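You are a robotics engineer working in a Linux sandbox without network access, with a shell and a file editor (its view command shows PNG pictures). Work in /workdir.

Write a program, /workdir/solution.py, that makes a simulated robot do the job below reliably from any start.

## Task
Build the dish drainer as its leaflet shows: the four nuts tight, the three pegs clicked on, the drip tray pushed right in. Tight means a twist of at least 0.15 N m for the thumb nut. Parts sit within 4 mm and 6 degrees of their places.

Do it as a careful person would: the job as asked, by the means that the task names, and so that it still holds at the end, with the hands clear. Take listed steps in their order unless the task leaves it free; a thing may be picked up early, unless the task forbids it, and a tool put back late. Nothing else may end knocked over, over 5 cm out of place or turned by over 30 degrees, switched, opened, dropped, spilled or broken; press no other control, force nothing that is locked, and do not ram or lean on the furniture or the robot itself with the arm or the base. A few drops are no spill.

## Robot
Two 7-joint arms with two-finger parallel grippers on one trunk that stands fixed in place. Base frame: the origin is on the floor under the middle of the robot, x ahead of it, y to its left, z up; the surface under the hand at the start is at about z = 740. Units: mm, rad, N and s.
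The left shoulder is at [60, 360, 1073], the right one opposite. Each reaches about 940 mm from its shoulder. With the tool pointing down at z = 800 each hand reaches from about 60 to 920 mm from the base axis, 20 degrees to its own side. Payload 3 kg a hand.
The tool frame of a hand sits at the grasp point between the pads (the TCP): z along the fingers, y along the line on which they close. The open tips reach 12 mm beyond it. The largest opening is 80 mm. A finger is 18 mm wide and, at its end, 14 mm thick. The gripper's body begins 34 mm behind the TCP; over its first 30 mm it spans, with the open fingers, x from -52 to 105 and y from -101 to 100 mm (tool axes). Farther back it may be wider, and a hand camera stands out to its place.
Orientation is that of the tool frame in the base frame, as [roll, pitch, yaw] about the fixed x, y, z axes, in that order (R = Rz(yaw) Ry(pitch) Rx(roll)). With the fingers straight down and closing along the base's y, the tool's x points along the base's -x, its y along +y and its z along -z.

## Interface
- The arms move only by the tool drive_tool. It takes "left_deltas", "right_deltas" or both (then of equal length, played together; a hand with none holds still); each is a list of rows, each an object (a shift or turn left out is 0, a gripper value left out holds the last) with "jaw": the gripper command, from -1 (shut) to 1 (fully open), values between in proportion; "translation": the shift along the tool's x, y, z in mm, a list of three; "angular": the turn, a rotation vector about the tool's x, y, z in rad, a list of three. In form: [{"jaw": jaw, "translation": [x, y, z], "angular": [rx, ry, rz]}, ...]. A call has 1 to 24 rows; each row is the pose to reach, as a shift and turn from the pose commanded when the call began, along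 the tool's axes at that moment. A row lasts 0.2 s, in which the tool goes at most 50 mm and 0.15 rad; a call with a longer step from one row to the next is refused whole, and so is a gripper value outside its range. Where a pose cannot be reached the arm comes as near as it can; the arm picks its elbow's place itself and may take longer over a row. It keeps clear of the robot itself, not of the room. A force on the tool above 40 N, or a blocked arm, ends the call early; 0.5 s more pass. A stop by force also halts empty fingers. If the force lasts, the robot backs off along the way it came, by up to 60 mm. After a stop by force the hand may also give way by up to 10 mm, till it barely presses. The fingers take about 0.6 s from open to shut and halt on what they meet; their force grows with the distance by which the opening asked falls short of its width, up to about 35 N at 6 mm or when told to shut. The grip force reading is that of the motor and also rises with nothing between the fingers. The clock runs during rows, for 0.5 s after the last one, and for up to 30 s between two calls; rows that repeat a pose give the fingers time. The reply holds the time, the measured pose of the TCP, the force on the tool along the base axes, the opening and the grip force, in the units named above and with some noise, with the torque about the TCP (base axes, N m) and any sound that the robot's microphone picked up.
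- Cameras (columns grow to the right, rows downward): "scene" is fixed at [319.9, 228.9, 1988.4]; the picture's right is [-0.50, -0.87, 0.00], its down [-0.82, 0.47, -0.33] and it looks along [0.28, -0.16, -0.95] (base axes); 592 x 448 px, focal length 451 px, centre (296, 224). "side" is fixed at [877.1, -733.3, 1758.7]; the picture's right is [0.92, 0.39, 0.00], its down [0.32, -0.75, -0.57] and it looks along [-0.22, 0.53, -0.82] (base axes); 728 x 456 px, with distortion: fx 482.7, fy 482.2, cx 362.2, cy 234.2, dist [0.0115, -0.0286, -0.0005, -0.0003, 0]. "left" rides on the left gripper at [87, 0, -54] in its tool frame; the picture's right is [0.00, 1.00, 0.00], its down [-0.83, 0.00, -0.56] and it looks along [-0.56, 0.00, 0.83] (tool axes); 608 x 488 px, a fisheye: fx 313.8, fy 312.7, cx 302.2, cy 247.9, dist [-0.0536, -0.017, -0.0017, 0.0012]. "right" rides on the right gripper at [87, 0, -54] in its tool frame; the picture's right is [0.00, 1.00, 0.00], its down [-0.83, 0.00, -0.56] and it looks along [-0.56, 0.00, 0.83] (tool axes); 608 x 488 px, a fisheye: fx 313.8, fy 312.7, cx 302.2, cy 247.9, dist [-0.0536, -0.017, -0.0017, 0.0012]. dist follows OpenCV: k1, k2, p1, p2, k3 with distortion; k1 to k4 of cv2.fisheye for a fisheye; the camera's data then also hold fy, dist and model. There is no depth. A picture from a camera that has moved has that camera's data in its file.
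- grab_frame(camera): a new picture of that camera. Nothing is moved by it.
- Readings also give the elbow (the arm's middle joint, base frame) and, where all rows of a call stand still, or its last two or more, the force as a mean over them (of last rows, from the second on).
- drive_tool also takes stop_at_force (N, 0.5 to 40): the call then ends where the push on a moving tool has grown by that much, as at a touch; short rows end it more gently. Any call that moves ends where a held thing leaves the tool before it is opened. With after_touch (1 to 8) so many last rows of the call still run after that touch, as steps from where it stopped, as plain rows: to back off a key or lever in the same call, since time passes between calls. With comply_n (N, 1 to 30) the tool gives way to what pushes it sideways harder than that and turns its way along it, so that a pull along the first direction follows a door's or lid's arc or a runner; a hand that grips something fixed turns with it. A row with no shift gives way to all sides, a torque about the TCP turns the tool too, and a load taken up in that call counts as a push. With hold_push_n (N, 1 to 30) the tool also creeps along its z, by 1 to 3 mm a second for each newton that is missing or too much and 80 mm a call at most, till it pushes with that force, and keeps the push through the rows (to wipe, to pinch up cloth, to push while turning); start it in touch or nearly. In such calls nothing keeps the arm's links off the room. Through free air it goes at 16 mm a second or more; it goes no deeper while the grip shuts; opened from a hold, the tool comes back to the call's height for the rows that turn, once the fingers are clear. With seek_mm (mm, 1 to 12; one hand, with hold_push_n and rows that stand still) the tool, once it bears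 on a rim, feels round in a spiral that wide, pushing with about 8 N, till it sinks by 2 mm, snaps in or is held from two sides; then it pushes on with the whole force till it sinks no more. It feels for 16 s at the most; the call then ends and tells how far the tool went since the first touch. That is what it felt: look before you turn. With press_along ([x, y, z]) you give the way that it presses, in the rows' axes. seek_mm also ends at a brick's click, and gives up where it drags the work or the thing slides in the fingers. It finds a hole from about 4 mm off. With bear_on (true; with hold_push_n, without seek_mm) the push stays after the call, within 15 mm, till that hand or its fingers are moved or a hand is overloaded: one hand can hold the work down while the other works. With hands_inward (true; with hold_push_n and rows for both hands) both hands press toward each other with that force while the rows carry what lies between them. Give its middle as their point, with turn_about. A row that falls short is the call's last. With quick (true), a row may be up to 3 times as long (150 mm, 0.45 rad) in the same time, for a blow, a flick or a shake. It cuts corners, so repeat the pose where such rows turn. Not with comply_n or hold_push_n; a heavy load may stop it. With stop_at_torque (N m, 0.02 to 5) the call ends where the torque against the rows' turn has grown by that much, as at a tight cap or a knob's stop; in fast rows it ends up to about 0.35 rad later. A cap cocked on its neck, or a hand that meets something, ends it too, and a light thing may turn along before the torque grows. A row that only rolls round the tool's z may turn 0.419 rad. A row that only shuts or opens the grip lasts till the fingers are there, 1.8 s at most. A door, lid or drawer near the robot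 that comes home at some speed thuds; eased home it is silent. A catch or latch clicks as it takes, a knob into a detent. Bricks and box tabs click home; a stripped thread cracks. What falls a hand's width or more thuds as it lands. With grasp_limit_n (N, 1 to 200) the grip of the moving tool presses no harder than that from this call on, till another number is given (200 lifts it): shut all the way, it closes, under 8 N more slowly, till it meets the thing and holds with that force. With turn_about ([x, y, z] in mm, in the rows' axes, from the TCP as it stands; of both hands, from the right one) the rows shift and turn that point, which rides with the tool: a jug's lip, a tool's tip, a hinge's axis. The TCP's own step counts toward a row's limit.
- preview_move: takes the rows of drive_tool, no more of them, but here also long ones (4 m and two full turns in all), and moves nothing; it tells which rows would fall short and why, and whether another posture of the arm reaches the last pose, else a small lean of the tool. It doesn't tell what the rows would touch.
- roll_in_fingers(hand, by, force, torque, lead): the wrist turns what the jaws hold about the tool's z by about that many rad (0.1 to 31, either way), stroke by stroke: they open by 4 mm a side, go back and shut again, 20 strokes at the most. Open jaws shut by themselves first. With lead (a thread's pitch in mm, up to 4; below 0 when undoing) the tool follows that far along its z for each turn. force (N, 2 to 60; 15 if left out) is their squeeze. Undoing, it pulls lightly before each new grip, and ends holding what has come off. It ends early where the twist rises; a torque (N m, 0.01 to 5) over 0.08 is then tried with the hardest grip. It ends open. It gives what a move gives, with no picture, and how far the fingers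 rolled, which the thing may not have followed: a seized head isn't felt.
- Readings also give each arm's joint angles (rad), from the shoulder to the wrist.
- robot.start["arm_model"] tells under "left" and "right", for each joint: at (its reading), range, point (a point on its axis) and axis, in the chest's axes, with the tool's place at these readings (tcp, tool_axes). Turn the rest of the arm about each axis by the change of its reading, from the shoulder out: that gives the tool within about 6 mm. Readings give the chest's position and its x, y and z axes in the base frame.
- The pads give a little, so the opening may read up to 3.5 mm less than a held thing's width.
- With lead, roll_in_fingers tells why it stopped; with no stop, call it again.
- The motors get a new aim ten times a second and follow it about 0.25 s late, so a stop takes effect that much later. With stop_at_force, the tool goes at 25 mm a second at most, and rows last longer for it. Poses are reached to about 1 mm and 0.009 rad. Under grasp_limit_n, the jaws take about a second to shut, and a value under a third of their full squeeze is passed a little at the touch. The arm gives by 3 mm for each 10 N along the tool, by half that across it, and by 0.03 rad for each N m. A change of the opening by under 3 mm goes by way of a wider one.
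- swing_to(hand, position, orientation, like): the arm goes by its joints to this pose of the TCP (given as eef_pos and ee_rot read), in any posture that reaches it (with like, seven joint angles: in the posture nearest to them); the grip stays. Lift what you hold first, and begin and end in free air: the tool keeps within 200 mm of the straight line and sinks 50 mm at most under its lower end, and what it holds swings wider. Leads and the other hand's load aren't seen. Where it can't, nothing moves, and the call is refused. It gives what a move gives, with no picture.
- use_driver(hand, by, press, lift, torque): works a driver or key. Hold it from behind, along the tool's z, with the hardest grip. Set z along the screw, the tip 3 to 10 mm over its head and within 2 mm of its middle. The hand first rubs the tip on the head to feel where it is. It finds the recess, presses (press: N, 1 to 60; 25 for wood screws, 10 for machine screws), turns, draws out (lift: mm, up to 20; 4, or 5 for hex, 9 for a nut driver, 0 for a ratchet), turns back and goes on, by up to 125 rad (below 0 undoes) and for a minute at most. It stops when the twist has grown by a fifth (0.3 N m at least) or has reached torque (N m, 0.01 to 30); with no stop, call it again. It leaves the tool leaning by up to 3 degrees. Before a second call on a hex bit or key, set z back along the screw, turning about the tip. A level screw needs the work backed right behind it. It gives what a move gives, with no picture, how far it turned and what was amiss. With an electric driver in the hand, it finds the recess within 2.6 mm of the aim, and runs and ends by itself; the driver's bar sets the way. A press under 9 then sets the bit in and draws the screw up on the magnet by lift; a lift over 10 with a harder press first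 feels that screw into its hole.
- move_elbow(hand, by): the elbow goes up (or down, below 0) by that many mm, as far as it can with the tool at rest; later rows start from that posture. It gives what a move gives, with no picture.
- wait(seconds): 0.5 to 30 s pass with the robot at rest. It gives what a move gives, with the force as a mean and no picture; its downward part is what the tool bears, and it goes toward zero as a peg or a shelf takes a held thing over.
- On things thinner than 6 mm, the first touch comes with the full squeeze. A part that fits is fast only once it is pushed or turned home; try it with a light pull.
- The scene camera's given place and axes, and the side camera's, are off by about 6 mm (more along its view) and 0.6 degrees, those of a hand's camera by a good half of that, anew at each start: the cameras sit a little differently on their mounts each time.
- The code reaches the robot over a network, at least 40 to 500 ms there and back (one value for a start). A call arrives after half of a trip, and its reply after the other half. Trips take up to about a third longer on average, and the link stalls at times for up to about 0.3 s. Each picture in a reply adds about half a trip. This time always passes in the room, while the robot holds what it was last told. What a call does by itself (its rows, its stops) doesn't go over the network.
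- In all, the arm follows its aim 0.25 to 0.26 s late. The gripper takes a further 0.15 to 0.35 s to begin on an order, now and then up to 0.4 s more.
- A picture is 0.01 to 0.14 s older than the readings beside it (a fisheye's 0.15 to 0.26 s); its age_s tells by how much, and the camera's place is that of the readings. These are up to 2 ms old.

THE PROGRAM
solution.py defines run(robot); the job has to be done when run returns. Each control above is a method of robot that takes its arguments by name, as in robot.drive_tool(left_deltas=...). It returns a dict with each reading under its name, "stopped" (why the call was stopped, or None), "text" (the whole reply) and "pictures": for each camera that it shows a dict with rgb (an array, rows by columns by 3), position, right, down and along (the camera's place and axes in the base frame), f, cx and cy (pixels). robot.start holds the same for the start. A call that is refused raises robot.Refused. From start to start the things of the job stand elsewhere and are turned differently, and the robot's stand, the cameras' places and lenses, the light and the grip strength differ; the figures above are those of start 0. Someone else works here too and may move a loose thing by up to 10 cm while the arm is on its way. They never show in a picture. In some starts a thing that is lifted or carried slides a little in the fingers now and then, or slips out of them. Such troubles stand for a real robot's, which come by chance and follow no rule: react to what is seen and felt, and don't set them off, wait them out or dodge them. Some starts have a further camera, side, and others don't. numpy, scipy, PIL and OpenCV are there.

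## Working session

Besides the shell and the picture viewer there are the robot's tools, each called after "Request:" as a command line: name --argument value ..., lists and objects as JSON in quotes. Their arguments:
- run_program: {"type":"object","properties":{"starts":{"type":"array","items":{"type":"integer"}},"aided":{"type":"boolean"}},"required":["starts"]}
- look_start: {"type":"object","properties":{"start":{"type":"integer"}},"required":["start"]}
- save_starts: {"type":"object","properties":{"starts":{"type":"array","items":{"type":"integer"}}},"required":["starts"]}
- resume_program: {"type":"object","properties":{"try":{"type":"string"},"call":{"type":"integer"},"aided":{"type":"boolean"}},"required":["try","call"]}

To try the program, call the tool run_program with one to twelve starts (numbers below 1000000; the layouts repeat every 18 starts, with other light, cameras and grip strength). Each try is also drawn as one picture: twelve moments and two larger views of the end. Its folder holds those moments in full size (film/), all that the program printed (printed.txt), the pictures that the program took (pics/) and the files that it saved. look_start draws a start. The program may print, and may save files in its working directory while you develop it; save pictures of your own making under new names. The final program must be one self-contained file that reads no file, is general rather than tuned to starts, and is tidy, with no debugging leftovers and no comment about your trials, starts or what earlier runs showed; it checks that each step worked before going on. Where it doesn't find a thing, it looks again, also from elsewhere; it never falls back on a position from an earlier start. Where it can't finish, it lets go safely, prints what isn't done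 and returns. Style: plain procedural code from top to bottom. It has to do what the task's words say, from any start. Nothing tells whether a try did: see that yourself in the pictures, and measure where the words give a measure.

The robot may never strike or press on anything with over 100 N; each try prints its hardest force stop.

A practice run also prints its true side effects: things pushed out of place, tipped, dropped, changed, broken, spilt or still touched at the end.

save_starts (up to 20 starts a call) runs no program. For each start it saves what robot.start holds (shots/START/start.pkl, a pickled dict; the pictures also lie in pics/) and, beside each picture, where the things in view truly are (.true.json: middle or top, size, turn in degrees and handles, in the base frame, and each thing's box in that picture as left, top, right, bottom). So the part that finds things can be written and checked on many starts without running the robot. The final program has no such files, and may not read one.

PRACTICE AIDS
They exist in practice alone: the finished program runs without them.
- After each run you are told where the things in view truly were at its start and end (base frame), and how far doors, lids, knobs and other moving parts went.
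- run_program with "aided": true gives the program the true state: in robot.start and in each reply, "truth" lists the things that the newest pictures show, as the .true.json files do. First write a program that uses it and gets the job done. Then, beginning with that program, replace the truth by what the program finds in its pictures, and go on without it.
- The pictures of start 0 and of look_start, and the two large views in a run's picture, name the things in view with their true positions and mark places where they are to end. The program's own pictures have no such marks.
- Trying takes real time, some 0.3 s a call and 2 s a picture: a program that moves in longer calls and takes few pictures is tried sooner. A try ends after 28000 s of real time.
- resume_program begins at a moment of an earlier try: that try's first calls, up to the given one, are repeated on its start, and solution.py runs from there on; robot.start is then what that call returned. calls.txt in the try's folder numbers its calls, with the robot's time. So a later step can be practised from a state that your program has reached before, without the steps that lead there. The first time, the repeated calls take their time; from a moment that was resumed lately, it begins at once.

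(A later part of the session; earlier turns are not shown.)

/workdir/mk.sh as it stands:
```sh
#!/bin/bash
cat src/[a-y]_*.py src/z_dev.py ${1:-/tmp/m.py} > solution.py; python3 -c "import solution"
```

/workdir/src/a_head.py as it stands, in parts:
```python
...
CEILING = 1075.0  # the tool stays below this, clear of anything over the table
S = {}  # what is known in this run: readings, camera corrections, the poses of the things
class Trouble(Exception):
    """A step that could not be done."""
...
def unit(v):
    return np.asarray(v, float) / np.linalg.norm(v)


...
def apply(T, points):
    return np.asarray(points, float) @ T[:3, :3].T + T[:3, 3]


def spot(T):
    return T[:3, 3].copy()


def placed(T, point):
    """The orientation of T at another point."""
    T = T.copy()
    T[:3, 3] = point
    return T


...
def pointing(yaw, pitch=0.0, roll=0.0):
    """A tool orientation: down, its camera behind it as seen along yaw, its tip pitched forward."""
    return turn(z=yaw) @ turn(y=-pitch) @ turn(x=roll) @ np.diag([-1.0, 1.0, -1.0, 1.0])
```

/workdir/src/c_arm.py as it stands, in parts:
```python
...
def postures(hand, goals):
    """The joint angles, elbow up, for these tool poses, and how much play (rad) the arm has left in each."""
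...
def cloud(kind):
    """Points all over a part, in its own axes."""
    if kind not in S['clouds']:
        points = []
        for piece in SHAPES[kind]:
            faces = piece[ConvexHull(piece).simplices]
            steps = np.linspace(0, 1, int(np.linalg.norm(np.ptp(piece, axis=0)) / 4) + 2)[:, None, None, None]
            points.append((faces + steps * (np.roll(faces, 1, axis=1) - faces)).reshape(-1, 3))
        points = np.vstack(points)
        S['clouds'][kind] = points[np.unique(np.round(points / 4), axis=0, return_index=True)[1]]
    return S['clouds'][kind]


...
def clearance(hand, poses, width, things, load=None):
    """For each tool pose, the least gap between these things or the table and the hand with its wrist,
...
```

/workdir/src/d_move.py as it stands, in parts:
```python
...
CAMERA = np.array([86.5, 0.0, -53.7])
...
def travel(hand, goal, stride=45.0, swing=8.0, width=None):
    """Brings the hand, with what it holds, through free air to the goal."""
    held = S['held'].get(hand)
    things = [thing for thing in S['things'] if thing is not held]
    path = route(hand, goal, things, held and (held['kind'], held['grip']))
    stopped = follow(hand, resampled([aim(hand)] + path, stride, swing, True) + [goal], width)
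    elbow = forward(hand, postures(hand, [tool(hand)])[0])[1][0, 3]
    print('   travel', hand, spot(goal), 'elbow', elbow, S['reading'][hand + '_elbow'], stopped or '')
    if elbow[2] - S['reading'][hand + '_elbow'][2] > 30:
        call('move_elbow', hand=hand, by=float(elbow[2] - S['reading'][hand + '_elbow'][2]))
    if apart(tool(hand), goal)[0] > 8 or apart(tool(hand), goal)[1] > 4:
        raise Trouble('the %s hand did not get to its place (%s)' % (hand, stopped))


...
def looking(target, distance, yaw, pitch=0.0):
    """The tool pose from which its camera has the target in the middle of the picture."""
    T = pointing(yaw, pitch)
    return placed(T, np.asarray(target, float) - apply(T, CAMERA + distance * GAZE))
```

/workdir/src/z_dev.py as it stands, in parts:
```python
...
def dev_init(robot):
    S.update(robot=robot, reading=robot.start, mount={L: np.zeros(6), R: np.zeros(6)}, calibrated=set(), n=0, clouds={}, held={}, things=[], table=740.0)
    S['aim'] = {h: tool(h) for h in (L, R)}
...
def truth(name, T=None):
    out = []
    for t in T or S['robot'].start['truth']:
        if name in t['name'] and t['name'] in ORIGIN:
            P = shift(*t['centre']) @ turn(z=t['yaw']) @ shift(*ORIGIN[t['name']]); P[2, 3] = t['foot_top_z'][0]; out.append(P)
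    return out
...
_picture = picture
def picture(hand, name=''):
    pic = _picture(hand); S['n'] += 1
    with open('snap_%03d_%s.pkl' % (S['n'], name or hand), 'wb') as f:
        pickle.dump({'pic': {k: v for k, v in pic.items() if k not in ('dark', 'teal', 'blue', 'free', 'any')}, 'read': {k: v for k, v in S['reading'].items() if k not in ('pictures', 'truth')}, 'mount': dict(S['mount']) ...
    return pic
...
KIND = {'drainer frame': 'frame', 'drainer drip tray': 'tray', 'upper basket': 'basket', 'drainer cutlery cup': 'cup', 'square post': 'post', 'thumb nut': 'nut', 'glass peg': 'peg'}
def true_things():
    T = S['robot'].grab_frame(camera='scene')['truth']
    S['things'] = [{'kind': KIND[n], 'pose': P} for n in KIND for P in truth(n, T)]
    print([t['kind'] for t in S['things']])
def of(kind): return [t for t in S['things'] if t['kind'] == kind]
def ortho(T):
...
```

View /workdir/view/a.png

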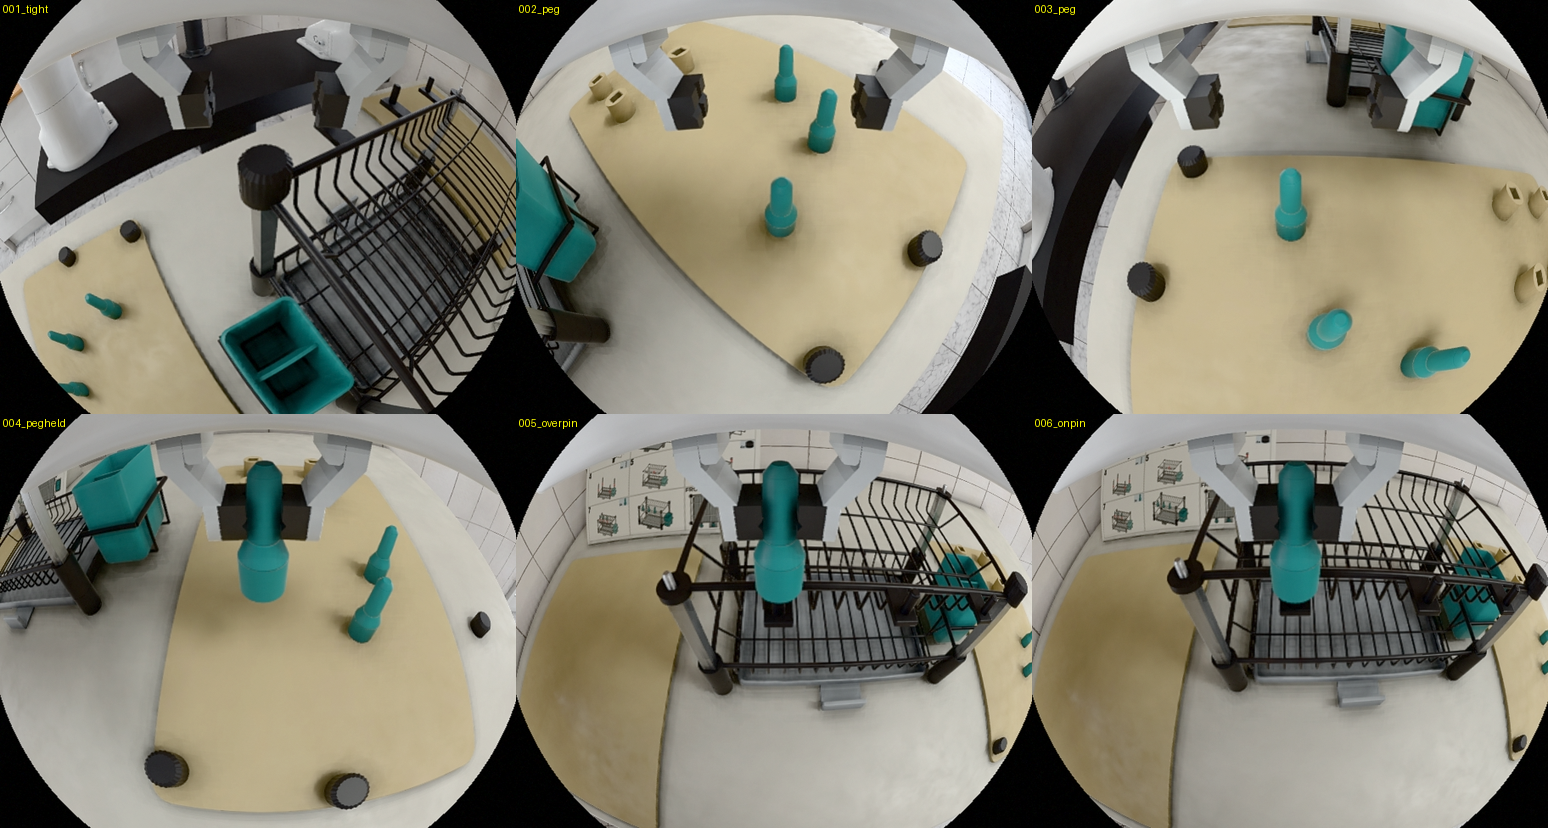

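```bash
cd /workdir
python3 - <<'E'
s=open('/workdir/src/d_move.py').read()
s=s.replace("""    print('   travel', hand, spot(goal), 'elbow', elbow, S['reading'][hand + '_elbow'], stopped or '')
""","")
s+='''

def in_sight(camera, target, things):
    """Whether none of these things is near the line from the camera to the target."""
    points = np.vstack([np.zeros((0, 3))] + [apply(thing['pose'], cloud(thing['kind'])) for thing in things]) - target
    along = np.clip(points @ unit(camera - target), 0, np.linalg.norm(camera - target))
    return np.linalg.norm(points - np.outer(along, unit(camera - target)), axis=1).min(initial=99) > 16


def view(hand, target, distance, earlier=(), subject=None, pitch=0):
    """A picture of a point from a free place, from another side than the earlier pictures."""
    options = np.array([(distance * far, yaw, tilt) for far in (1, 1.35, 1.8) for yaw in range(0, 360, 20)
                        for tilt in (-25, -12, 0, 12, 25, 38)])
    poses = np.array([looking(target, *option) for option in options])
    q, play = postures(hand, poses)
    cost = 0.2 * np.abs(q - S['reading'][hand + '_joint angles']).sum(1) + 4 * np.maximum(0.3 - play, 0)
    cost += 1.5 * options[:, 0] / distance + np.abs(options[:, 2] - pitch) / 25
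    for pic in earlier:
        cost += 3 * np.maximum(poses[:, :2, 1] @ pic['tool'][:2, 1], 0) ** 2
    usable = [k for k in np.argsort(cost) if play[k] > 0.1 and S['floor'] < poses[k, 2, 3] < CEILING]
    others = [thing for thing in S['things'] if thing is not subject]
    for unhidden in (True, False):
        for T in poses[usable]:
            if clearance(hand, [T], 80, S['things'])[0] > 20 and not (unhidden and not in_sight(apply(T, CAMERA), target, others)):
                travel(hand, T, width=80)
                return picture(hand)
    raise Trouble('the %s hand finds no place to look from' % hand)
'''
open('/workdir/src/d_move.py','w').write(s)
s=open('/workdir/src/z_dev.py').read()
s=s.replace("table=740.0)","table=740.0, floor=0)")
s=s.replace("""    print([t['kind'] for t in S['things']])\n""","")
s=s.replace("def picture(hand, name=''):\n    pic = _picture(hand); S['n'] += 1","def picture(hand, name=''):\n    name = name or S.get('tag', ''); pic = _picture(hand); S['n'] += 1")
open('/workdir/src/z_dev.py','w').write(s)
s=open('/workdir/src/c_arm.py').read()
s=s.replace("axis=0)) / 4) + 2)","axis=0)) / 5) + 2)").replace("np.round(points / 4)","np.round(points / 5)")
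open('/workdir/src/c_arm.py','w').write(s)
E
cat > /tmp/m.py <<'E'
SIDE={L:1,R:-1}
def run(robot):
    dev_init(robot)
    T={(t['name'],tuple(t['centre'])):t for t in robot.start['truth']}
    pickle.dump(robot.start['truth'],open('truth.pkl','wb'))
    S['things'] = [{'kind': KIND[n], 'pose': P} for n in KIND for P in truth(n)]
    S['floor']=950
    frame=of('frame')[0]
    for hand,other in ((R,L),(L,R)):
        s=SIDE[hand]
        travel(other,placed(pointing(0),[400,-s*440,1030]))
        S['tag']='survey_'+hand
        for x,y,yaw,pitch in ((400,420,0,-15),(680,450,-60,-10),(580,130,75,-12),(380,100,-10,0)):
            P=pointing(s*yaw,pitch); P=placed(P,np.array([x,s*y,1080])-apply(P,CAMERA))
            travel(hand,P); picture(hand)
        S['tag']='calib_'+hand; pics=[]
        for pitch in (25,0,-25):
            pics.append(view(hand,apply(frame['pose'],[20,0,40]),270,pics,frame,pitch))
    travel(L,placed(pointing(0),[400,440,1030])); S['floor']=0
    odd=[t for t in robot.start['truth'] if t['tilt']>3 and t['name'] in KIND]
    far=max([t for t in robot.start['truth'] if t['name'] in ('square post','drainer cutlery cup')],key=lambda t:t['centre'][0])
    near=min([t for t in robot.start['truth'] if t['name']=='thumb nut'],key=lambda t:t['centre'][0])
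    for k,t in enumerate(odd+[u for u in (far,near) if u not in odd]):
        thing=min(S['things'],key=lambda a:np.linalg.norm(spot(a['pose'])[:2]-t['centre'][:2])); pics=[]
        S['tag']='close%d_%s'%(k,thing['kind']); print(S['tag'],t['centre'],t['tilt'])
        for n in range(3 if t in odd else 2):
            pics.append(view(R,np.array(t['centre'])+[0,0,40*(thing['kind']=='post')],{'nut':140,'peg':160,'cup':200,'post':190}[thing['kind']],pics,thing))
E
./mk.sh
```

```text
(no output)
```

Request:
run_program --starts '[0,1,2,4,5,7,9,10,13,15,16,11]' --aided true

```text
start 0: the program ran to its end; ended at 127 s after 49 calls; force stops 0; side effects: none; picture: runs/020_start0/film.png
truly, at the start (base frame, mm): drainer frame middle [677.0, 50.0, 776.0], turned 3.0 degrees; drainer drip tray middle [568.0, 375.0, 760.0], turned -111.0 degrees; square post middle [839.0, -295.0, 831.0], turned -90.0 degrees; square post middle [839.0, -385.0, 831.0], turned -90.0 degrees; square post middle [919.0, -295.0, 831.0], turned -90.0 degrees; square post middle [919.0, -385.0, 831.0], turned -90.0 degrees; upper basket middle [859.0, 391.0, 774.0], turned -92.0 degrees; drainer cutlery cup middle [637.0, -522.0, 794.0], turned -84.0 degrees; thumb nut middle [612.0, -152.0, 749.0], turned 13.0 degrees; thumb nut middle [489.0, -345.0, 749.0], turned -39.0 degrees; thumb nut middle [559.0, -395.0, 757.0], turned -90.0 degrees; thumb nut middle [550.0, -566.0, 749.0], turned 132.0 degrees; glass peg middle [596.0, -247.0, 779.0], turned -118.0 degrees; glass peg middle [610.0, -368.0, 779.0], turned 28.0 degrees; glass peg middle [639.0, -430.0, 779.0], turned -90.0 degrees; parts board middle [739.0, -365.0, 759.0], turned -90.0 degrees
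truly, at the end (base frame, mm): drainer frame middle [677.0, 50.0, 776.0], turned 3.0 degrees; drainer drip tray middle [568.0, 375.0, 760.0], turned -111.0 degrees; square post middle [839.0, -295.0, 831.0], turned -90.0 degrees; square post middle [839.0, -385.0, 831.0], turned -90.0 degrees; square post middle [919.0, -295.0, 831.0], turned -90.0 degrees; square post middle [919.0, -385.0, 831.0], turned -90.0 degrees; upper basket middle [859.0, 391.0, 774.0], turned -92.0 degrees; drainer cutlery cup middle [637.0, -522.0, 794.0], turned -84.0 degrees; thumb nut middle [612.0, -152.0, 749.0], turned 13.0 degrees; thumb nut middle [489.0, -345.0, 749.0], turned -39.0 degrees; thumb nut middle [559.0, -395.0, 757.0], turned -90.0 degrees; thumb nut middle [550.0, -566.0, 749.0], turned 132.0 degrees; glass peg middle [596.0, -247.0, 779.0], turned -118.0 degrees; glass peg middle [610.0, -368.0, 779.0], turned 28.0 degrees; glass peg middle [639.0, -430.0, 779.0], turned -90.0 degrees; parts board middle [739.0, -365.0, 759.0], turned -90.0 degrees
close0_cup [637.0, -522.0, 794.0] 11
close1_post [919.0, -295.0, 831.0] 0
close2_nut [489.0, -345.0, 749.0] 0

start 1: the program ran to its end; ended at 96 s after 42 calls; force stops 0; side effects: none; picture: runs/020_start1/film.png
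truly, at the start (base frame, mm): drainer frame middle [579.0, -3.0, 776.0], turned -13.0 degrees; drainer drip tray middle [450.0, 382.0, 760.0], turned -175.0 degrees; square post middle [689.0, -245.0, 831.0], turned -90.0 degrees; square post middle [689.0, -335.0, 831.0], turned -90.0 degrees; square post middle [769.0, -245.0, 831.0], turned -90.0 degrees; square post middle [769.0, -335.0, 831.0], turned -90.0 degrees; upper basket middle [699.0, 413.0, 774.0], turned -89.0 degrees; drainer cutlery cup middle [615.0, -283.0, 798.0], turned 130.0 degrees; thumb nut middle [399.0, -262.0, 757.0], turned 88.0 degrees; thumb nut middle [331.0, -300.0, 749.0], turned 85.0 degrees; thumb nut middle [441.0, -389.0, 757.0], turned -65.0 degrees; thumb nut middle [531.0, -519.0, 749.0], turned 27.0 degrees; glass peg middle [506.0, -245.0, 779.0], turned 178.0 degrees; glass peg middle [516.0, -304.0, 779.0], turned 77.0 degrees; glass peg middle [497.0, -363.0, 779.0], turned 5.0 degrees; parts board middle [589.0, -315.0, 759.0], turned -90.0 degrees
truly, at the end (base frame, mm): drainer frame middle [579.0, -3.0, 776.0], turned -13.0 degrees; drainer drip tray middle [450.0, 382.0, 760.0], turned -175.0 degrees; square post middle [689.0, -245.0, 831.0], turned -90.0 degrees; square post middle [689.0, -335.0, 831.0], turned -90.0 degrees; square post middle [769.0, -245.0, 831.0], turned -90.0 degrees; square post middle [769.0, -335.0, 831.0], turned -90.0 degrees; upper basket middle [699.0, 413.0, 774.0], turned -89.0 degrees; drainer cutlery cup middle [615.0, -283.0, 798.0], turned 130.0 degrees; thumb nut middle [399.0, -262.0, 757.0], turned 88.0 degrees; thumb nut middle [331.0, -300.0, 749.0], turned 85.0 degrees; thumb nut middle [441.0, -389.0, 757.0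], turned -65.0 degrees; thumb nut middle [531.0, -519.0, 749.0], turned 27.0 degrees; glass peg middle [506.0, -245.0, 779.0], turned 178.0 degrees; glass peg middle [516.0, -304.0, 779.0], turned 77.0 degrees; glass peg middle [497.0, -363.0, 779.0], turned 5.0 degrees; parts board middle [589.0, -315.0, 759.0], turned -90.0 degrees
close0_post [769.0, -245.0, 831.0] 0
close1_nut [331.0, -300.0, 749.0] 0

start 2: the program ran to its end; ended at 114 s after 42 calls; force stops 0; side effects: none; picture: runs/020_start2/film.png
truly, at the start (base frame, mm): drainer frame middle [686.0, -27.0, 776.0], turned 18.0 degrees; drainer drip tray middle [613.0, 280.0, 760.0], turned 4.0 degrees; square post middle [839.0, -295.0, 831.0], turned -90.0 degrees; square post middle [839.0, -385.0, 831.0], turned -90.0 degrees; square post middle [919.0, -295.0, 831.0], turned -90.0 degrees; square post middle [919.0, -385.0, 831.0], turned -90.0 degrees; upper basket middle [858.0, 381.0, 774.0], turned -87.0 degrees; drainer cutlery cup middle [937.0, -462.0, 798.0], turned 73.0 degrees; thumb nut middle [607.0, -213.0, 749.0], turned -100.0 degrees; thumb nut middle [486.0, -351.0, 749.0], turned -83.0 degrees; thumb nut middle [568.0, -376.0, 757.0], turned -104.0 degrees; thumb nut middle [528.0, -447.0, 757.0], turned 28.0 degrees; glass peg middle [688.0, -271.0, 779.0], turned -52.0 degrees; glass peg middle [658.0, -342.0, 779.0], turned -132.0 degrees; glass peg middle [688.0, -436.0, 779.0], turned 171.0 degrees; parts board middle [738.0, 375.0, 744.0], turned -87.0 degrees
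truly, at the end (base frame, mm): drainer frame middle [686.0, -27.0, 776.0], turned 18.0 degrees; drainer drip tray middle [613.0, 280.0, 760.0], turned 4.0 degrees; square post middle [839.0, -295.0, 831.0], turned -90.0 degrees; square post middle [839.0, -385.0, 831.0], turned -90.0 degrees; square post middle [919.0, -295.0, 831.0], turned -90.0 degrees; square post middle [919.0, -385.0, 831.0], turned -90.0 degrees; upper basket middle [858.0, 381.0, 774.0], turned -87.0 degrees; drainer cutlery cup middle [937.0, -462.0, 798.0], turned 73.0 degrees; thumb nut middle [607.0, -213.0, 749.0], turned -100.0 degrees; thumb nut middle [486.0, -351.0, 749.0], turned -83.0 degrees; thumb nut middle [568.0, -376.0, 757.0], turned -104.0 degrees; thumb nut middle [528.0, -447.0, 757.0], turned 28.0 degrees; glass peg middle [688.0, -271.0, 779.0], turned -52.0 degrees; glass peg middle [658.0, -342.0, 779.0], turned -132.0 degrees; glass peg middle [688.0, -436.0, 779.0], turned 171.0 degrees; parts board middle [739.0, -365.0, 759.0], turned -90.0 degrees
close0_cup [937.0, -462.0, 798.0] 0
close1_nut [486.0, -351.0, 749.0] 0

start 4: the program ran to its end; ended at 131 s after 49 calls; force stops 0; side effects: none; picture: runs/020_start4/film.png
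truly, at the start (base frame, mm): drainer frame middle [600.0, -6.0, 776.0], turned -29.0 degrees; drainer drip tray middle [411.0, 355.0, 760.0], turned 79.0 degrees; square post middle [689.0, -295.0, 831.0], turned -90.0 degrees; square post middle [689.0, -385.0, 831.0], turned -90.0 degrees; square post middle [769.0, -295.0, 831.0], turned -90.0 degrees; square post middle [769.0, -385.0, 831.0], turned -90.0 degrees; upper basket middle [690.0, 375.0, 774.0], turned -92.0 degrees; drainer cutlery cup middle [889.0, -438.0, 790.0], turned 136.0 degrees; thumb nut middle [344.0, -201.0, 749.0], turned 85.0 degrees; thumb nut middle [353.0, -311.0, 755.0], turned 36.0 degrees; thumb nut middle [374.0, -539.0, 749.0], turned -11.0 degrees; thumb nut middle [428.0, -490.0, 757.0], turned -101.0 degrees; glass peg middle [545.0, -293.0, 779.0], turned 3.0 degrees; glass peg middle [489.0, -360.0, 779.0], turned -90.0 degrees; glass peg middle [460.0, -401.0, 779.0], turned 155.0 degrees; parts board middle [570.0, 378.0, 744.0], turned -92.0 degrees
truly, at the end (base frame, mm): drainer frame middle [600.0, -6.0, 776.0], turned -29.0 degrees; drainer drip tray middle [411.0, 355.0, 760.0], turned 79.0 degrees; square post middle [689.0, -295.0, 831.0], turned -90.0 degrees; square post middle [689.0, -385.0, 831.0], turned -90.0 degrees; square post middle [769.0, -295.0, 831.0], turned -90.0 degrees; square post middle [769.0, -385.0, 831.0], turned -90.0 degrees; upper basket middle [690.0, 375.0, 774.0], turned -92.0 degrees; drainer cutlery cup middle [889.0, -438.0, 790.0], turned 136.0 degrees; thumb nut middle [344.0, -201.0, 749.0], turned 85.0 degrees; thumb nut middle [353.0, -311.0, 755.0], turned 36.0 degrees; thumb nut middle [374.0, -539.0, 749.0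], turned -11.0 degrees; thumb nut middle [428.0, -490.0, 757.0], turned -101.0 degrees; glass peg middle [545.0, -293.0, 779.0], turned 3.0 degrees; glass peg middle [489.0, -360.0, 779.0], turned -90.0 degrees; glass peg middle [460.0, -401.0, 779.0], turned 155.0 degrees; parts board middle [589.0, -365.0, 759.0], turned -90.0 degrees
close0_nut [353.0, -311.0, 755.0] 35
close1_cup [889.0, -438.0, 790.0] 0
close2_nut [344.0, -201.0, 749.0] 0

start 5: the program ran to its end; ended at 102 s after 44 calls; force stops 0; side effects: none; picture: runs/020_start5/film.png
truly, at the start (base frame, mm): drainer frame middle [730.0, -44.0, 776.0], turned 19.0 degrees; drainer drip tray middle [389.0, 384.0, 760.0], turned 68.0 degrees; square post middle [627.0, -309.0, 831.0], turned -91.0 degrees; square post middle [625.0, -399.0, 831.0], turned -91.0 degrees; square post middle [707.0, -311.0, 831.0], turned -91.0 degrees; square post middle [705.0, -401.0, 831.0], turned -91.0 degrees; upper basket middle [645.0, 355.0, 774.0], turned -93.0 degrees; drainer cutlery cup middle [846.0, -327.0, 790.0], turned 127.0 degrees; thumb nut middle [357.0, -127.0, 749.0], turned -100.0 degrees; thumb nut middle [304.0, -345.0, 757.0], turned 88.0 degrees; thumb nut middle [287.0, -390.0, 754.0], turned 158.0 degrees; thumb nut middle [375.0, -468.0, 757.0], turned -47.0 degrees; glass peg middle [459.0, -323.0, 779.0], turned -74.0 degrees; glass peg middle [462.0, -385.0, 779.0], turned 104.0 degrees; glass peg middle [466.0, -461.0, 779.0], turned -171.0 degrees; parts board middle [525.0, -377.0, 759.0], turned -91.0 degrees
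truly, at the end (base frame, mm): drainer frame middle [730.0, -44.0, 776.0], turned 19.0 degrees; drainer drip tray middle [389.0, 384.0, 760.0], turned 68.0 degrees; square post middle [627.0, -309.0, 831.0], turned -91.0 degrees; square post middle [625.0, -399.0, 831.0], turned -91.0 degrees; square post middle [707.0, -311.0, 831.0], turned -91.0 degrees; square post middle [705.0, -401.0, 831.0], turned -91.0 degrees; upper basket middle [645.0, 355.0, 774.0], turned -93.0 degrees; drainer cutlery cup middle [846.0, -327.0, 790.0], turned 127.0 degrees; thumb nut middle [357.0, -127.0, 749.0], turned -100.0 degrees; thumb nut middle [304.0, -345.0, 757.0], turned 88.0 degrees; thumb nut middle [287.0, -390.0, 754.0], turned 158.0 degrees; thumb nut middle [375.0, -468.0, 757.0], turned -47.0 degrees; glass peg middle [459.0, -323.0, 779.0], turned -74.0 degrees; glass peg middle [462.0, -385.0, 779.0], turned 104.0 degrees; glass peg middle [466.0, -461.0, 779.0], turned -171.0 degrees; parts board middle [525.0, 362.0, 744.0], turned -93.0 degrees
close0_nut [287.0, -390.0, 754.0] 27
close1_cup [846.0, -327.0, 790.0] 0

start 7: the program ran to its end; ended at 124 s after 49 calls; force stops 0; side effects: none; picture: runs/020_start7/film.png
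truly, at the start (base frame, mm): drainer frame middle [480.0, 21.0, 776.0], turned 172.0 degrees; drainer drip tray middle [398.0, 505.0, 760.0], turned -15.0 degrees; square post middle [639.0, -195.0, 831.0], turned -90.0 degrees; square post middle [639.0, -285.0, 831.0], turned -90.0 degrees; square post middle [719.0, -195.0, 831.0], turned -90.0 degrees; square post middle [719.0, -285.0, 831.0], turned -90.0 degrees; upper basket middle [662.0, 467.0, 774.0], turned -90.0 degrees; drainer cutlery cup middle [851.0, -31.0, 790.0], turned -1.0 degrees; thumb nut middle [299.0, -148.0, 754.0], turned 168.0 degrees; thumb nut middle [284.0, -253.0, 749.0], turned -36.0 degrees; thumb nut middle [289.0, -314.0, 749.0], turned -136.0 degrees; thumb nut middle [295.0, -427.0, 749.0], turned -7.0 degrees; glass peg middle [473.0, -202.0, 779.0], turned -88.0 degrees; glass peg middle [471.0, -260.0, 779.0], turned -94.0 degrees; glass peg middle [375.0, -354.0, 779.0], turned -117.0 degrees; parts board middle [539.0, -265.0, 759.0], turned -90.0 degrees
truly, at the end (base frame, mm): drainer frame middle [480.0, 21.0, 776.0], turned 172.0 degrees; drainer drip tray middle [398.0, 505.0, 760.0], turned -15.0 degrees; square post middle [639.0, -195.0, 831.0], turned -90.0 degrees; square post middle [639.0, -285.0, 831.0], turned -90.0 degrees; square post middle [719.0, -195.0, 831.0], turned -90.0 degrees; square post middle [719.0, -285.0, 831.0], turned -90.0 degrees; upper basket middle [662.0, 467.0, 774.0], turned -90.0 degrees; drainer cutlery cup middle [851.0, -31.0, 790.0], turned -1.0 degrees; thumb nut middle [299.0, -148.0, 754.0], turned 168.0 degrees; thumb nut middle [284.0, -253.0, 749.0], turned -36.0 degrees; thumb nut middle [289.0, -314.0,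 749.0], turned -136.0 degrees; thumb nut middle [295.0, -427.0, 749.0], turned -7.0 degrees; glass peg middle [473.0, -202.0, 779.0], turned -88.0 degrees; glass peg middle [471.0, -260.0, 779.0], turned -94.0 degrees; glass peg middle [375.0, -354.0, 779.0], turned -117.0 degrees; parts board middle [539.0, -265.0, 759.0], turned -90.0 degrees
close0_nut [299.0, -148.0, 754.0] 25
close1_cup [851.0, -31.0, 790.0] 0
close2_nut [284.0, -253.0, 749.0] 0

start 9: the program ran to its end; ended at 130 s after 48 calls; force stops 0; side effects: none; picture: runs/020_start9/film.png
truly, at the start (base frame, mm): drainer frame middle [634.0, 22.0, 776.0], turned 179.0 degrees; drainer drip tray middle [356.0, 390.0, 760.0], turned -81.0 degrees; square post middle [643.0, -260.0, 831.0], turned -88.0 degrees; square post middle [646.0, -349.0, 831.0], turned -88.0 degrees; square post middle [723.0, -257.0, 831.0], turned -88.0 degrees; square post middle [726.0, -347.0, 831.0], turned -88.0 degrees; upper basket middle [655.0, 460.0, 774.0], turned -84.0 degrees; drainer cutlery cup middle [496.0, -205.0, 798.0], turned 27.0 degrees; thumb nut middle [312.0, -116.0, 749.0], turned -11.0 degrees; thumb nut middle [282.0, -205.0, 749.0], turned 88.0 degrees; thumb nut middle [307.0, -353.0, 754.0], turned 102.0 degrees; thumb nut middle [340.0, -421.0, 757.0], turned -54.0 degrees; glass peg middle [423.0, -133.0, 771.0], turned -80.0 degrees; glass peg middle [413.0, -325.0, 779.0], turned -175.0 degrees; glass peg middle [417.0, -403.0, 779.0], turned 25.0 degrees; parts board middle [545.0, -332.0, 759.0], turned -88.0 degrees
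truly, at the end (base frame, mm): drainer frame middle [634.0, 22.0, 776.0], turned 179.0 degrees; drainer drip tray middle [356.0, 390.0, 760.0], turned -81.0 degrees; square post middle [643.0, -260.0, 831.0], turned -88.0 degrees; square post middle [646.0, -349.0, 831.0], turned -88.0 degrees; square post middle [723.0, -257.0, 831.0], turned -88.0 degrees; square post middle [726.0, -347.0, 831.0], turned -88.0 degrees; upper basket middle [655.0, 460.0, 774.0], turned -84.0 degrees; drainer cutlery cup middle [496.0, -205.0, 798.0], turned 27.0 degrees; thumb nut middle [312.0, -116.0, 749.0], turned -11.0 degrees; thumb nut middle [282.0, -205.0, 749.0], turned 88.0 degrees; thumb nut middle [307.0, -353.0, 754.0], turned 102.0 degrees; thumb nut middle [340.0, -421.0, 757.0], turned -54.0 degrees; glass peg middle [423.0, -133.0, 771.0], turned -80.0 degrees; glass peg middle [413.0, -325.0, 779.0], turned -175.0 degrees; glass peg middle [417.0, -403.0, 779.0], turned 25.0 degrees; parts board middle [533.0, 417.0, 744.0], turned -89.0 degrees
close0_nut [307.0, -353.0, 754.0] 27
close1_post [726.0, -347.0, 831.0] 0
close2_nut [282.0, -205.0, 749.0] 0

start 10: the program ran to its end; ended at 111 s after 50 calls; force stops 0; side effects: none; picture: runs/020_start10/film.png
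truly, at the start (base frame, mm): drainer frame middle [736.0, 56.0, 776.0], turned 2.0 degrees; drainer drip tray middle [415.0, 489.0, 760.0], turned -88.0 degrees; square post middle [639.0, -195.0, 831.0], turned -90.0 degrees; square post middle [639.0, -285.0, 831.0], turned -90.0 degrees; square post middle [719.0, -195.0, 831.0], turned -90.0 degrees; square post middle [719.0, -285.0, 831.0], turned -90.0 degrees; upper basket middle [655.0, 499.0, 774.0], turned -88.0 degrees; drainer cutlery cup middle [517.0, -305.0, 798.0], turned 10.0 degrees; thumb nut middle [415.0, -83.0, 749.0], turned -102.0 degrees; thumb nut middle [294.0, -202.0, 753.0], turned -90.0 degrees; thumb nut middle [389.0, -253.0, 757.0], turned 106.0 degrees; thumb nut middle [332.0, -385.0, 757.0], turned -86.0 degrees; glass peg middle [447.0, -78.0, 750.0], turned -80.0 degrees; glass peg middle [456.0, -205.0, 779.0], turned -134.0 degrees; glass peg middle [422.0, -336.0, 779.0], turned -66.0 degrees; parts board middle [539.0, -265.0, 759.0], turned -90.0 degrees
truly, at the end (base frame, mm): drainer frame middle [736.0, 56.0, 776.0], turned 2.0 degrees; drainer drip tray middle [415.0, 489.0, 760.0], turned -88.0 degrees; square post middle [639.0, -195.0, 831.0], turned -90.0 degrees; square post middle [639.0, -285.0, 831.0], turned -90.0 degrees; square post middle [719.0, -195.0, 831.0], turned -90.0 degrees; square post middle [719.0, -285.0, 831.0], turned -90.0 degrees; upper basket middle [655.0, 499.0, 774.0], turned -88.0 degrees; drainer cutlery cup middle [517.0, -305.0, 798.0], turned 10.0 degrees; thumb nut middle [415.0, -83.0, 749.0], turned -102.0 degrees; thumb nut middle [294.0, -202.0, 753.0], turned -90.0 degrees; thumb nut middle [389.0, -253.0, 757.0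], turned 106.0 degrees; thumb nut middle [332.0, -385.0, 757.0], turned -86.0 degrees; glass peg middle [447.0, -78.0, 750.0], turned -80.0 degrees; glass peg middle [456.0, -205.0, 779.0], turned -134.0 degrees; glass peg middle [422.0, -336.0, 779.0], turned -66.0 degrees; parts board middle [539.0, -265.0, 759.0], turned -90.0 degrees
close0_nut [294.0, -202.0, 753.0] 90
close1_peg [447.0, -78.0, 750.0] 97
close2_post [719.0, -195.0, 831.0] 0

start 13: the program ran to its end; ended at 97 s after 42 calls; force stops 0; side effects: none; picture: runs/020_start13/film.png
truly, at the start (base frame, mm): drainer frame middle [616.0, 94.0, 776.0], turned 7.0 degrees; drainer drip tray middle [369.0, 443.0, 760.0], turned -91.0 degrees; square post middle [639.0, -195.0, 831.0], turned -90.0 degrees; square post middle [639.0, -285.0, 831.0], turned -90.0 degrees; square post middle [719.0, -195.0, 831.0], turned -90.0 degrees; square post middle [719.0, -285.0, 831.0], turned -90.0 degrees; upper basket middle [623.0, 537.0, 774.0], turned -78.0 degrees; drainer cutlery cup middle [715.0, -87.0, 790.0], turned 178.0 degrees; thumb nut middle [381.0, -193.0, 757.0], turned 147.0 degrees; thumb nut middle [330.0, -244.0, 757.0], turned -92.0 degrees; thumb nut middle [271.0, -261.0, 749.0], turned 114.0 degrees; thumb nut middle [326.0, -441.0, 749.0], turned 154.0 degrees; glass peg middle [468.0, -113.0, 771.0], turned 145.0 degrees; glass peg middle [412.0, -243.0, 779.0], turned -131.0 degrees; glass peg middle [419.0, -333.0, 779.0], turned -15.0 degrees; parts board middle [539.0, -265.0, 759.0], turned -90.0 degrees
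truly, at the end (base frame, mm): drainer frame middle [616.0, 94.0, 776.0], turned 7.0 degrees; drainer drip tray middle [369.0, 443.0, 760.0], turned -91.0 degrees; square post middle [639.0, -195.0, 831.0], turned -90.0 degrees; square post middle [639.0, -285.0, 831.0], turned -90.0 degrees; square post middle [719.0, -195.0, 831.0], turned -90.0 degrees; square post middle [719.0, -285.0, 831.0], turned -90.0 degrees; upper basket middle [623.0, 537.0, 774.0], turned -78.0 degrees; drainer cutlery cup middle [715.0, -87.0, 790.0], turned 178.0 degrees; thumb nut middle [381.0, -193.0, 757.0], turned 147.0 degrees; thumb nut middle [330.0, -244.0, 757.0], turned -92.0 degrees; thumb nut middle [271.0, -261.0, 749.0], turned 114.0 degrees; thumb nut middle [326.0, -441.0, 749.0], turned 154.0 degrees; glass peg middle [468.0, -113.0, 771.0], turned 145.0 degrees; glass peg middle [412.0, -243.0, 779.0], turned -131.0 degrees; glass peg middle [419.0, -333.0, 779.0], turned -15.0 degrees; parts board middle [539.0, -265.0, 759.0], turned -90.0 degrees
close0_post [719.0, -195.0, 831.0] 0
close1_nut [271.0, -261.0, 749.0] 0

start 15: the program ran to its end; ended at 118 s after 44 calls; force stops 0; side effects: none; picture: runs/020_start15/film.png
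truly, at the start (base frame, mm): drainer frame middle [589.0, 89.0, 776.0], turned 163.0 degrees; drainer drip tray middle [484.0, 439.0, 760.0], turned -92.0 degrees; square post middle [739.0, -245.0, 831.0], turned -90.0 degrees; square post middle [739.0, -335.0, 831.0], turned -90.0 degrees; square post middle [819.0, -245.0, 831.0], turned -90.0 degrees; square post middle [819.0, -335.0, 831.0], turned -90.0 degrees; upper basket middle [724.0, 432.0, 774.0], turned -92.0 degrees; drainer cutlery cup middle [893.0, -305.0, 795.0], turned -88.0 degrees; thumb nut middle [449.0, -189.0, 757.0], turned 134.0 degrees; thumb nut middle [389.0, -297.0, 749.0], turned -64.0 degrees; thumb nut middle [424.0, -353.0, 757.0], turned 46.0 degrees; thumb nut middle [472.0, -411.0, 757.0], turned 116.0 degrees; glass peg middle [594.0, -238.0, 779.0], turned -5.0 degrees; glass peg middle [543.0, -265.0, 779.0], turned 167.0 degrees; glass peg middle [572.0, -369.0, 779.0], turned -94.0 degrees; parts board middle [605.0, 435.0, 744.0], turned -92.0 degrees
truly, at the end (base frame, mm): drainer frame middle [589.0, 89.0, 776.0], turned 163.0 degrees; drainer drip tray middle [484.0, 439.0, 760.0], turned -92.0 degrees; square post middle [739.0, -245.0, 831.0], turned -90.0 degrees; square post middle [739.0, -335.0, 831.0], turned -90.0 degrees; square post middle [819.0, -245.0, 831.0], turned -90.0 degrees; square post middle [819.0, -335.0, 831.0], turned -90.0 degrees; upper basket middle [724.0, 432.0, 774.0], turned -92.0 degrees; drainer cutlery cup middle [893.0, -305.0, 795.0], turned -88.0 degrees; thumb nut middle [449.0, -189.0, 757.0], turned 134.0 degrees; thumb nut middle [389.0, -297.0, 749.0], turned -64.0 degrees; thumb nut middle [424.0, -353.0,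 757.0], turned 46.0 degrees; thumb nut middle [472.0, -411.0, 757.0], turned 116.0 degrees; glass peg middle [594.0, -238.0, 779.0], turned -5.0 degrees; glass peg middle [543.0, -265.0, 779.0], turned 167.0 degrees; glass peg middle [572.0, -369.0, 779.0], turned -94.0 degrees; parts board middle [639.0, -315.0, 759.0], turned -90.0 degrees
close0_cup [893.0, -305.0, 795.0] 8
close1_nut [389.0, -297.0, 749.0] 0

start 16: the program ran to its end; ended at 106 s after 41 calls; force stops 0; side effects: none; picture: runs/020_start16/film.png
truly, at the start (base frame, mm): drainer frame middle [665.0, -70.0, 776.0], turned -170.0 degrees; drainer drip tray middle [432.0, 234.0, 760.0], turned -103.0 degrees; square post middle [689.0, -345.0, 831.0], turned -90.0 degrees; square post middle [689.0, -435.0, 831.0], turned -90.0 degrees; square post middle [769.0, -345.0, 831.0], turned -90.0 degrees; square post middle [769.0, -435.0, 831.0], turned -90.0 degrees; upper basket middle [711.0, 330.0, 774.0], turned -89.0 degrees; drainer cutlery cup middle [423.0, -633.0, 790.0], turned 79.0 degrees; thumb nut middle [367.0, -231.0, 749.0], turned 150.0 degrees; thumb nut middle [405.0, -345.0, 757.0], turned -175.0 degrees; thumb nut middle [409.0, -445.0, 757.0], turned -90.0 degrees; thumb nut middle [340.0, -473.0, 749.0], turned 8.0 degrees; glass peg middle [426.0, -182.0, 771.0], turned -159.0 degrees; glass peg middle [515.0, -328.0, 779.0], turned -36.0 degrees; glass peg middle [474.0, -450.0, 779.0], turned 96.0 degrees; parts board middle [589.0, -415.0, 759.0], turned -90.0 degrees
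truly, at the end (base frame, mm): drainer frame middle [665.0, -70.0, 776.0], turned -170.0 degrees; drainer drip tray middle [432.0, 234.0, 760.0], turned -103.0 degrees; square post middle [689.0, -345.0, 831.0], turned -90.0 degrees; square post middle [689.0, -435.0, 831.0], turned -90.0 degrees; square post middle [769.0, -345.0, 831.0], turned -90.0 degrees; square post middle [769.0, -435.0, 831.0], turned -90.0 degrees; upper basket middle [711.0, 330.0, 774.0], turned -89.0 degrees; drainer cutlery cup middle [423.0, -633.0, 790.0], turned 79.0 degrees; thumb nut middle [367.0, -231.0, 749.0], turned 150.0 degrees; thumb nut middle [405.0, -345.0, 757.0], turned -175.0 degrees; thumb nut middle [409.0, -445.0, 757.0], turned -90.0 degrees; thumb nut middle [340.0, -473.0, 749.0], turned 8.0 degrees; glass peg middle [426.0, -182.0, 771.0], turned -159.0 degrees; glass peg middle [515.0, -328.0, 779.0], turned -36.0 degrees; glass peg middle [474.0, -450.0, 779.0], turned 96.0 degrees; parts board middle [589.0, -415.0, 759.0], turned -90.0 degrees
close0_post [769.0, -345.0, 831.0] 0
close1_nut [340.0, -473.0, 749.0] 0

start 11: the program ran to its end; ended at 98 s after 42 calls; force stops 0; side effects: none; picture: runs/020_start11/film.png
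truly, at the start (base frame, mm): drainer frame middle [685.0, -100.0, 776.0], turned -10.0 degrees; drainer drip tray middle [448.0, 346.0, 760.0], turned -94.0 degrees; square post middle [689.0, -345.0, 831.0], turned -90.0 degrees; square post middle [689.0, -435.0, 831.0], turned -90.0 degrees; square post middle [769.0, -345.0, 831.0], turned -90.0 degrees; square post middle [769.0, -435.0, 831.0], turned -90.0 degrees; upper basket middle [689.0, 330.0, 774.0], turned -94.0 degrees; drainer cutlery cup middle [795.0, -521.0, 798.0], turned 66.0 degrees; thumb nut middle [414.0, -199.0, 749.0], turned 144.0 degrees; thumb nut middle [337.0, -350.0, 749.0], turned -175.0 degrees; thumb nut middle [383.0, -443.0, 757.0], turned -169.0 degrees; thumb nut middle [391.0, -583.0, 749.0], turned -179.0 degrees; glass peg middle [416.0, -368.0, 779.0], turned -54.0 degrees; glass peg middle [510.0, -393.0, 779.0], turned 50.0 degrees; glass peg middle [416.0, -497.0, 779.0], turned 123.0 degrees; parts board middle [589.0, -415.0, 759.0], turned -90.0 degrees
truly, at the end (base frame, mm): drainer frame middle [685.0, -100.0, 776.0], turned -10.0 degrees; drainer drip tray middle [448.0, 346.0, 760.0], turned -94.0 degrees; square post middle [689.0, -345.0, 831.0], turned -90.0 degrees; square post middle [689.0, -435.0, 831.0], turned -90.0 degrees; square post middle [769.0, -345.0, 831.0], turned -90.0 degrees; square post middle [769.0, -435.0, 831.0], turned -90.0 degrees; upper basket middle [689.0, 330.0, 774.0], turned -94.0 degrees; drainer cutlery cup middle [795.0, -521.0, 798.0], turned 66.0 degrees; thumb nut middle [414.0, -199.0, 749.0], turned 144.0 degrees; thumb nut middle [337.0, -350.0, 749.0], turned -175.0 degrees; thumb nut middle [383.0,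 -443.0, 757.0], turned -169.0 degrees; thumb nut middle [391.0, -583.0, 749.0], turned -179.0 degrees; glass peg middle [416.0, -368.0, 779.0], turned -54.0 degrees; glass peg middle [510.0, -393.0, 779.0], turned 50.0 degrees; glass peg middle [416.0, -497.0, 779.0], turned 123.0 degrees; parts board middle [589.0, -415.0, 759.0], turned -90.0 degrees
close0_cup [795.0, -521.0, 798.0] 0
close1_nut [337.0, -350.0, 749.0] 0
```

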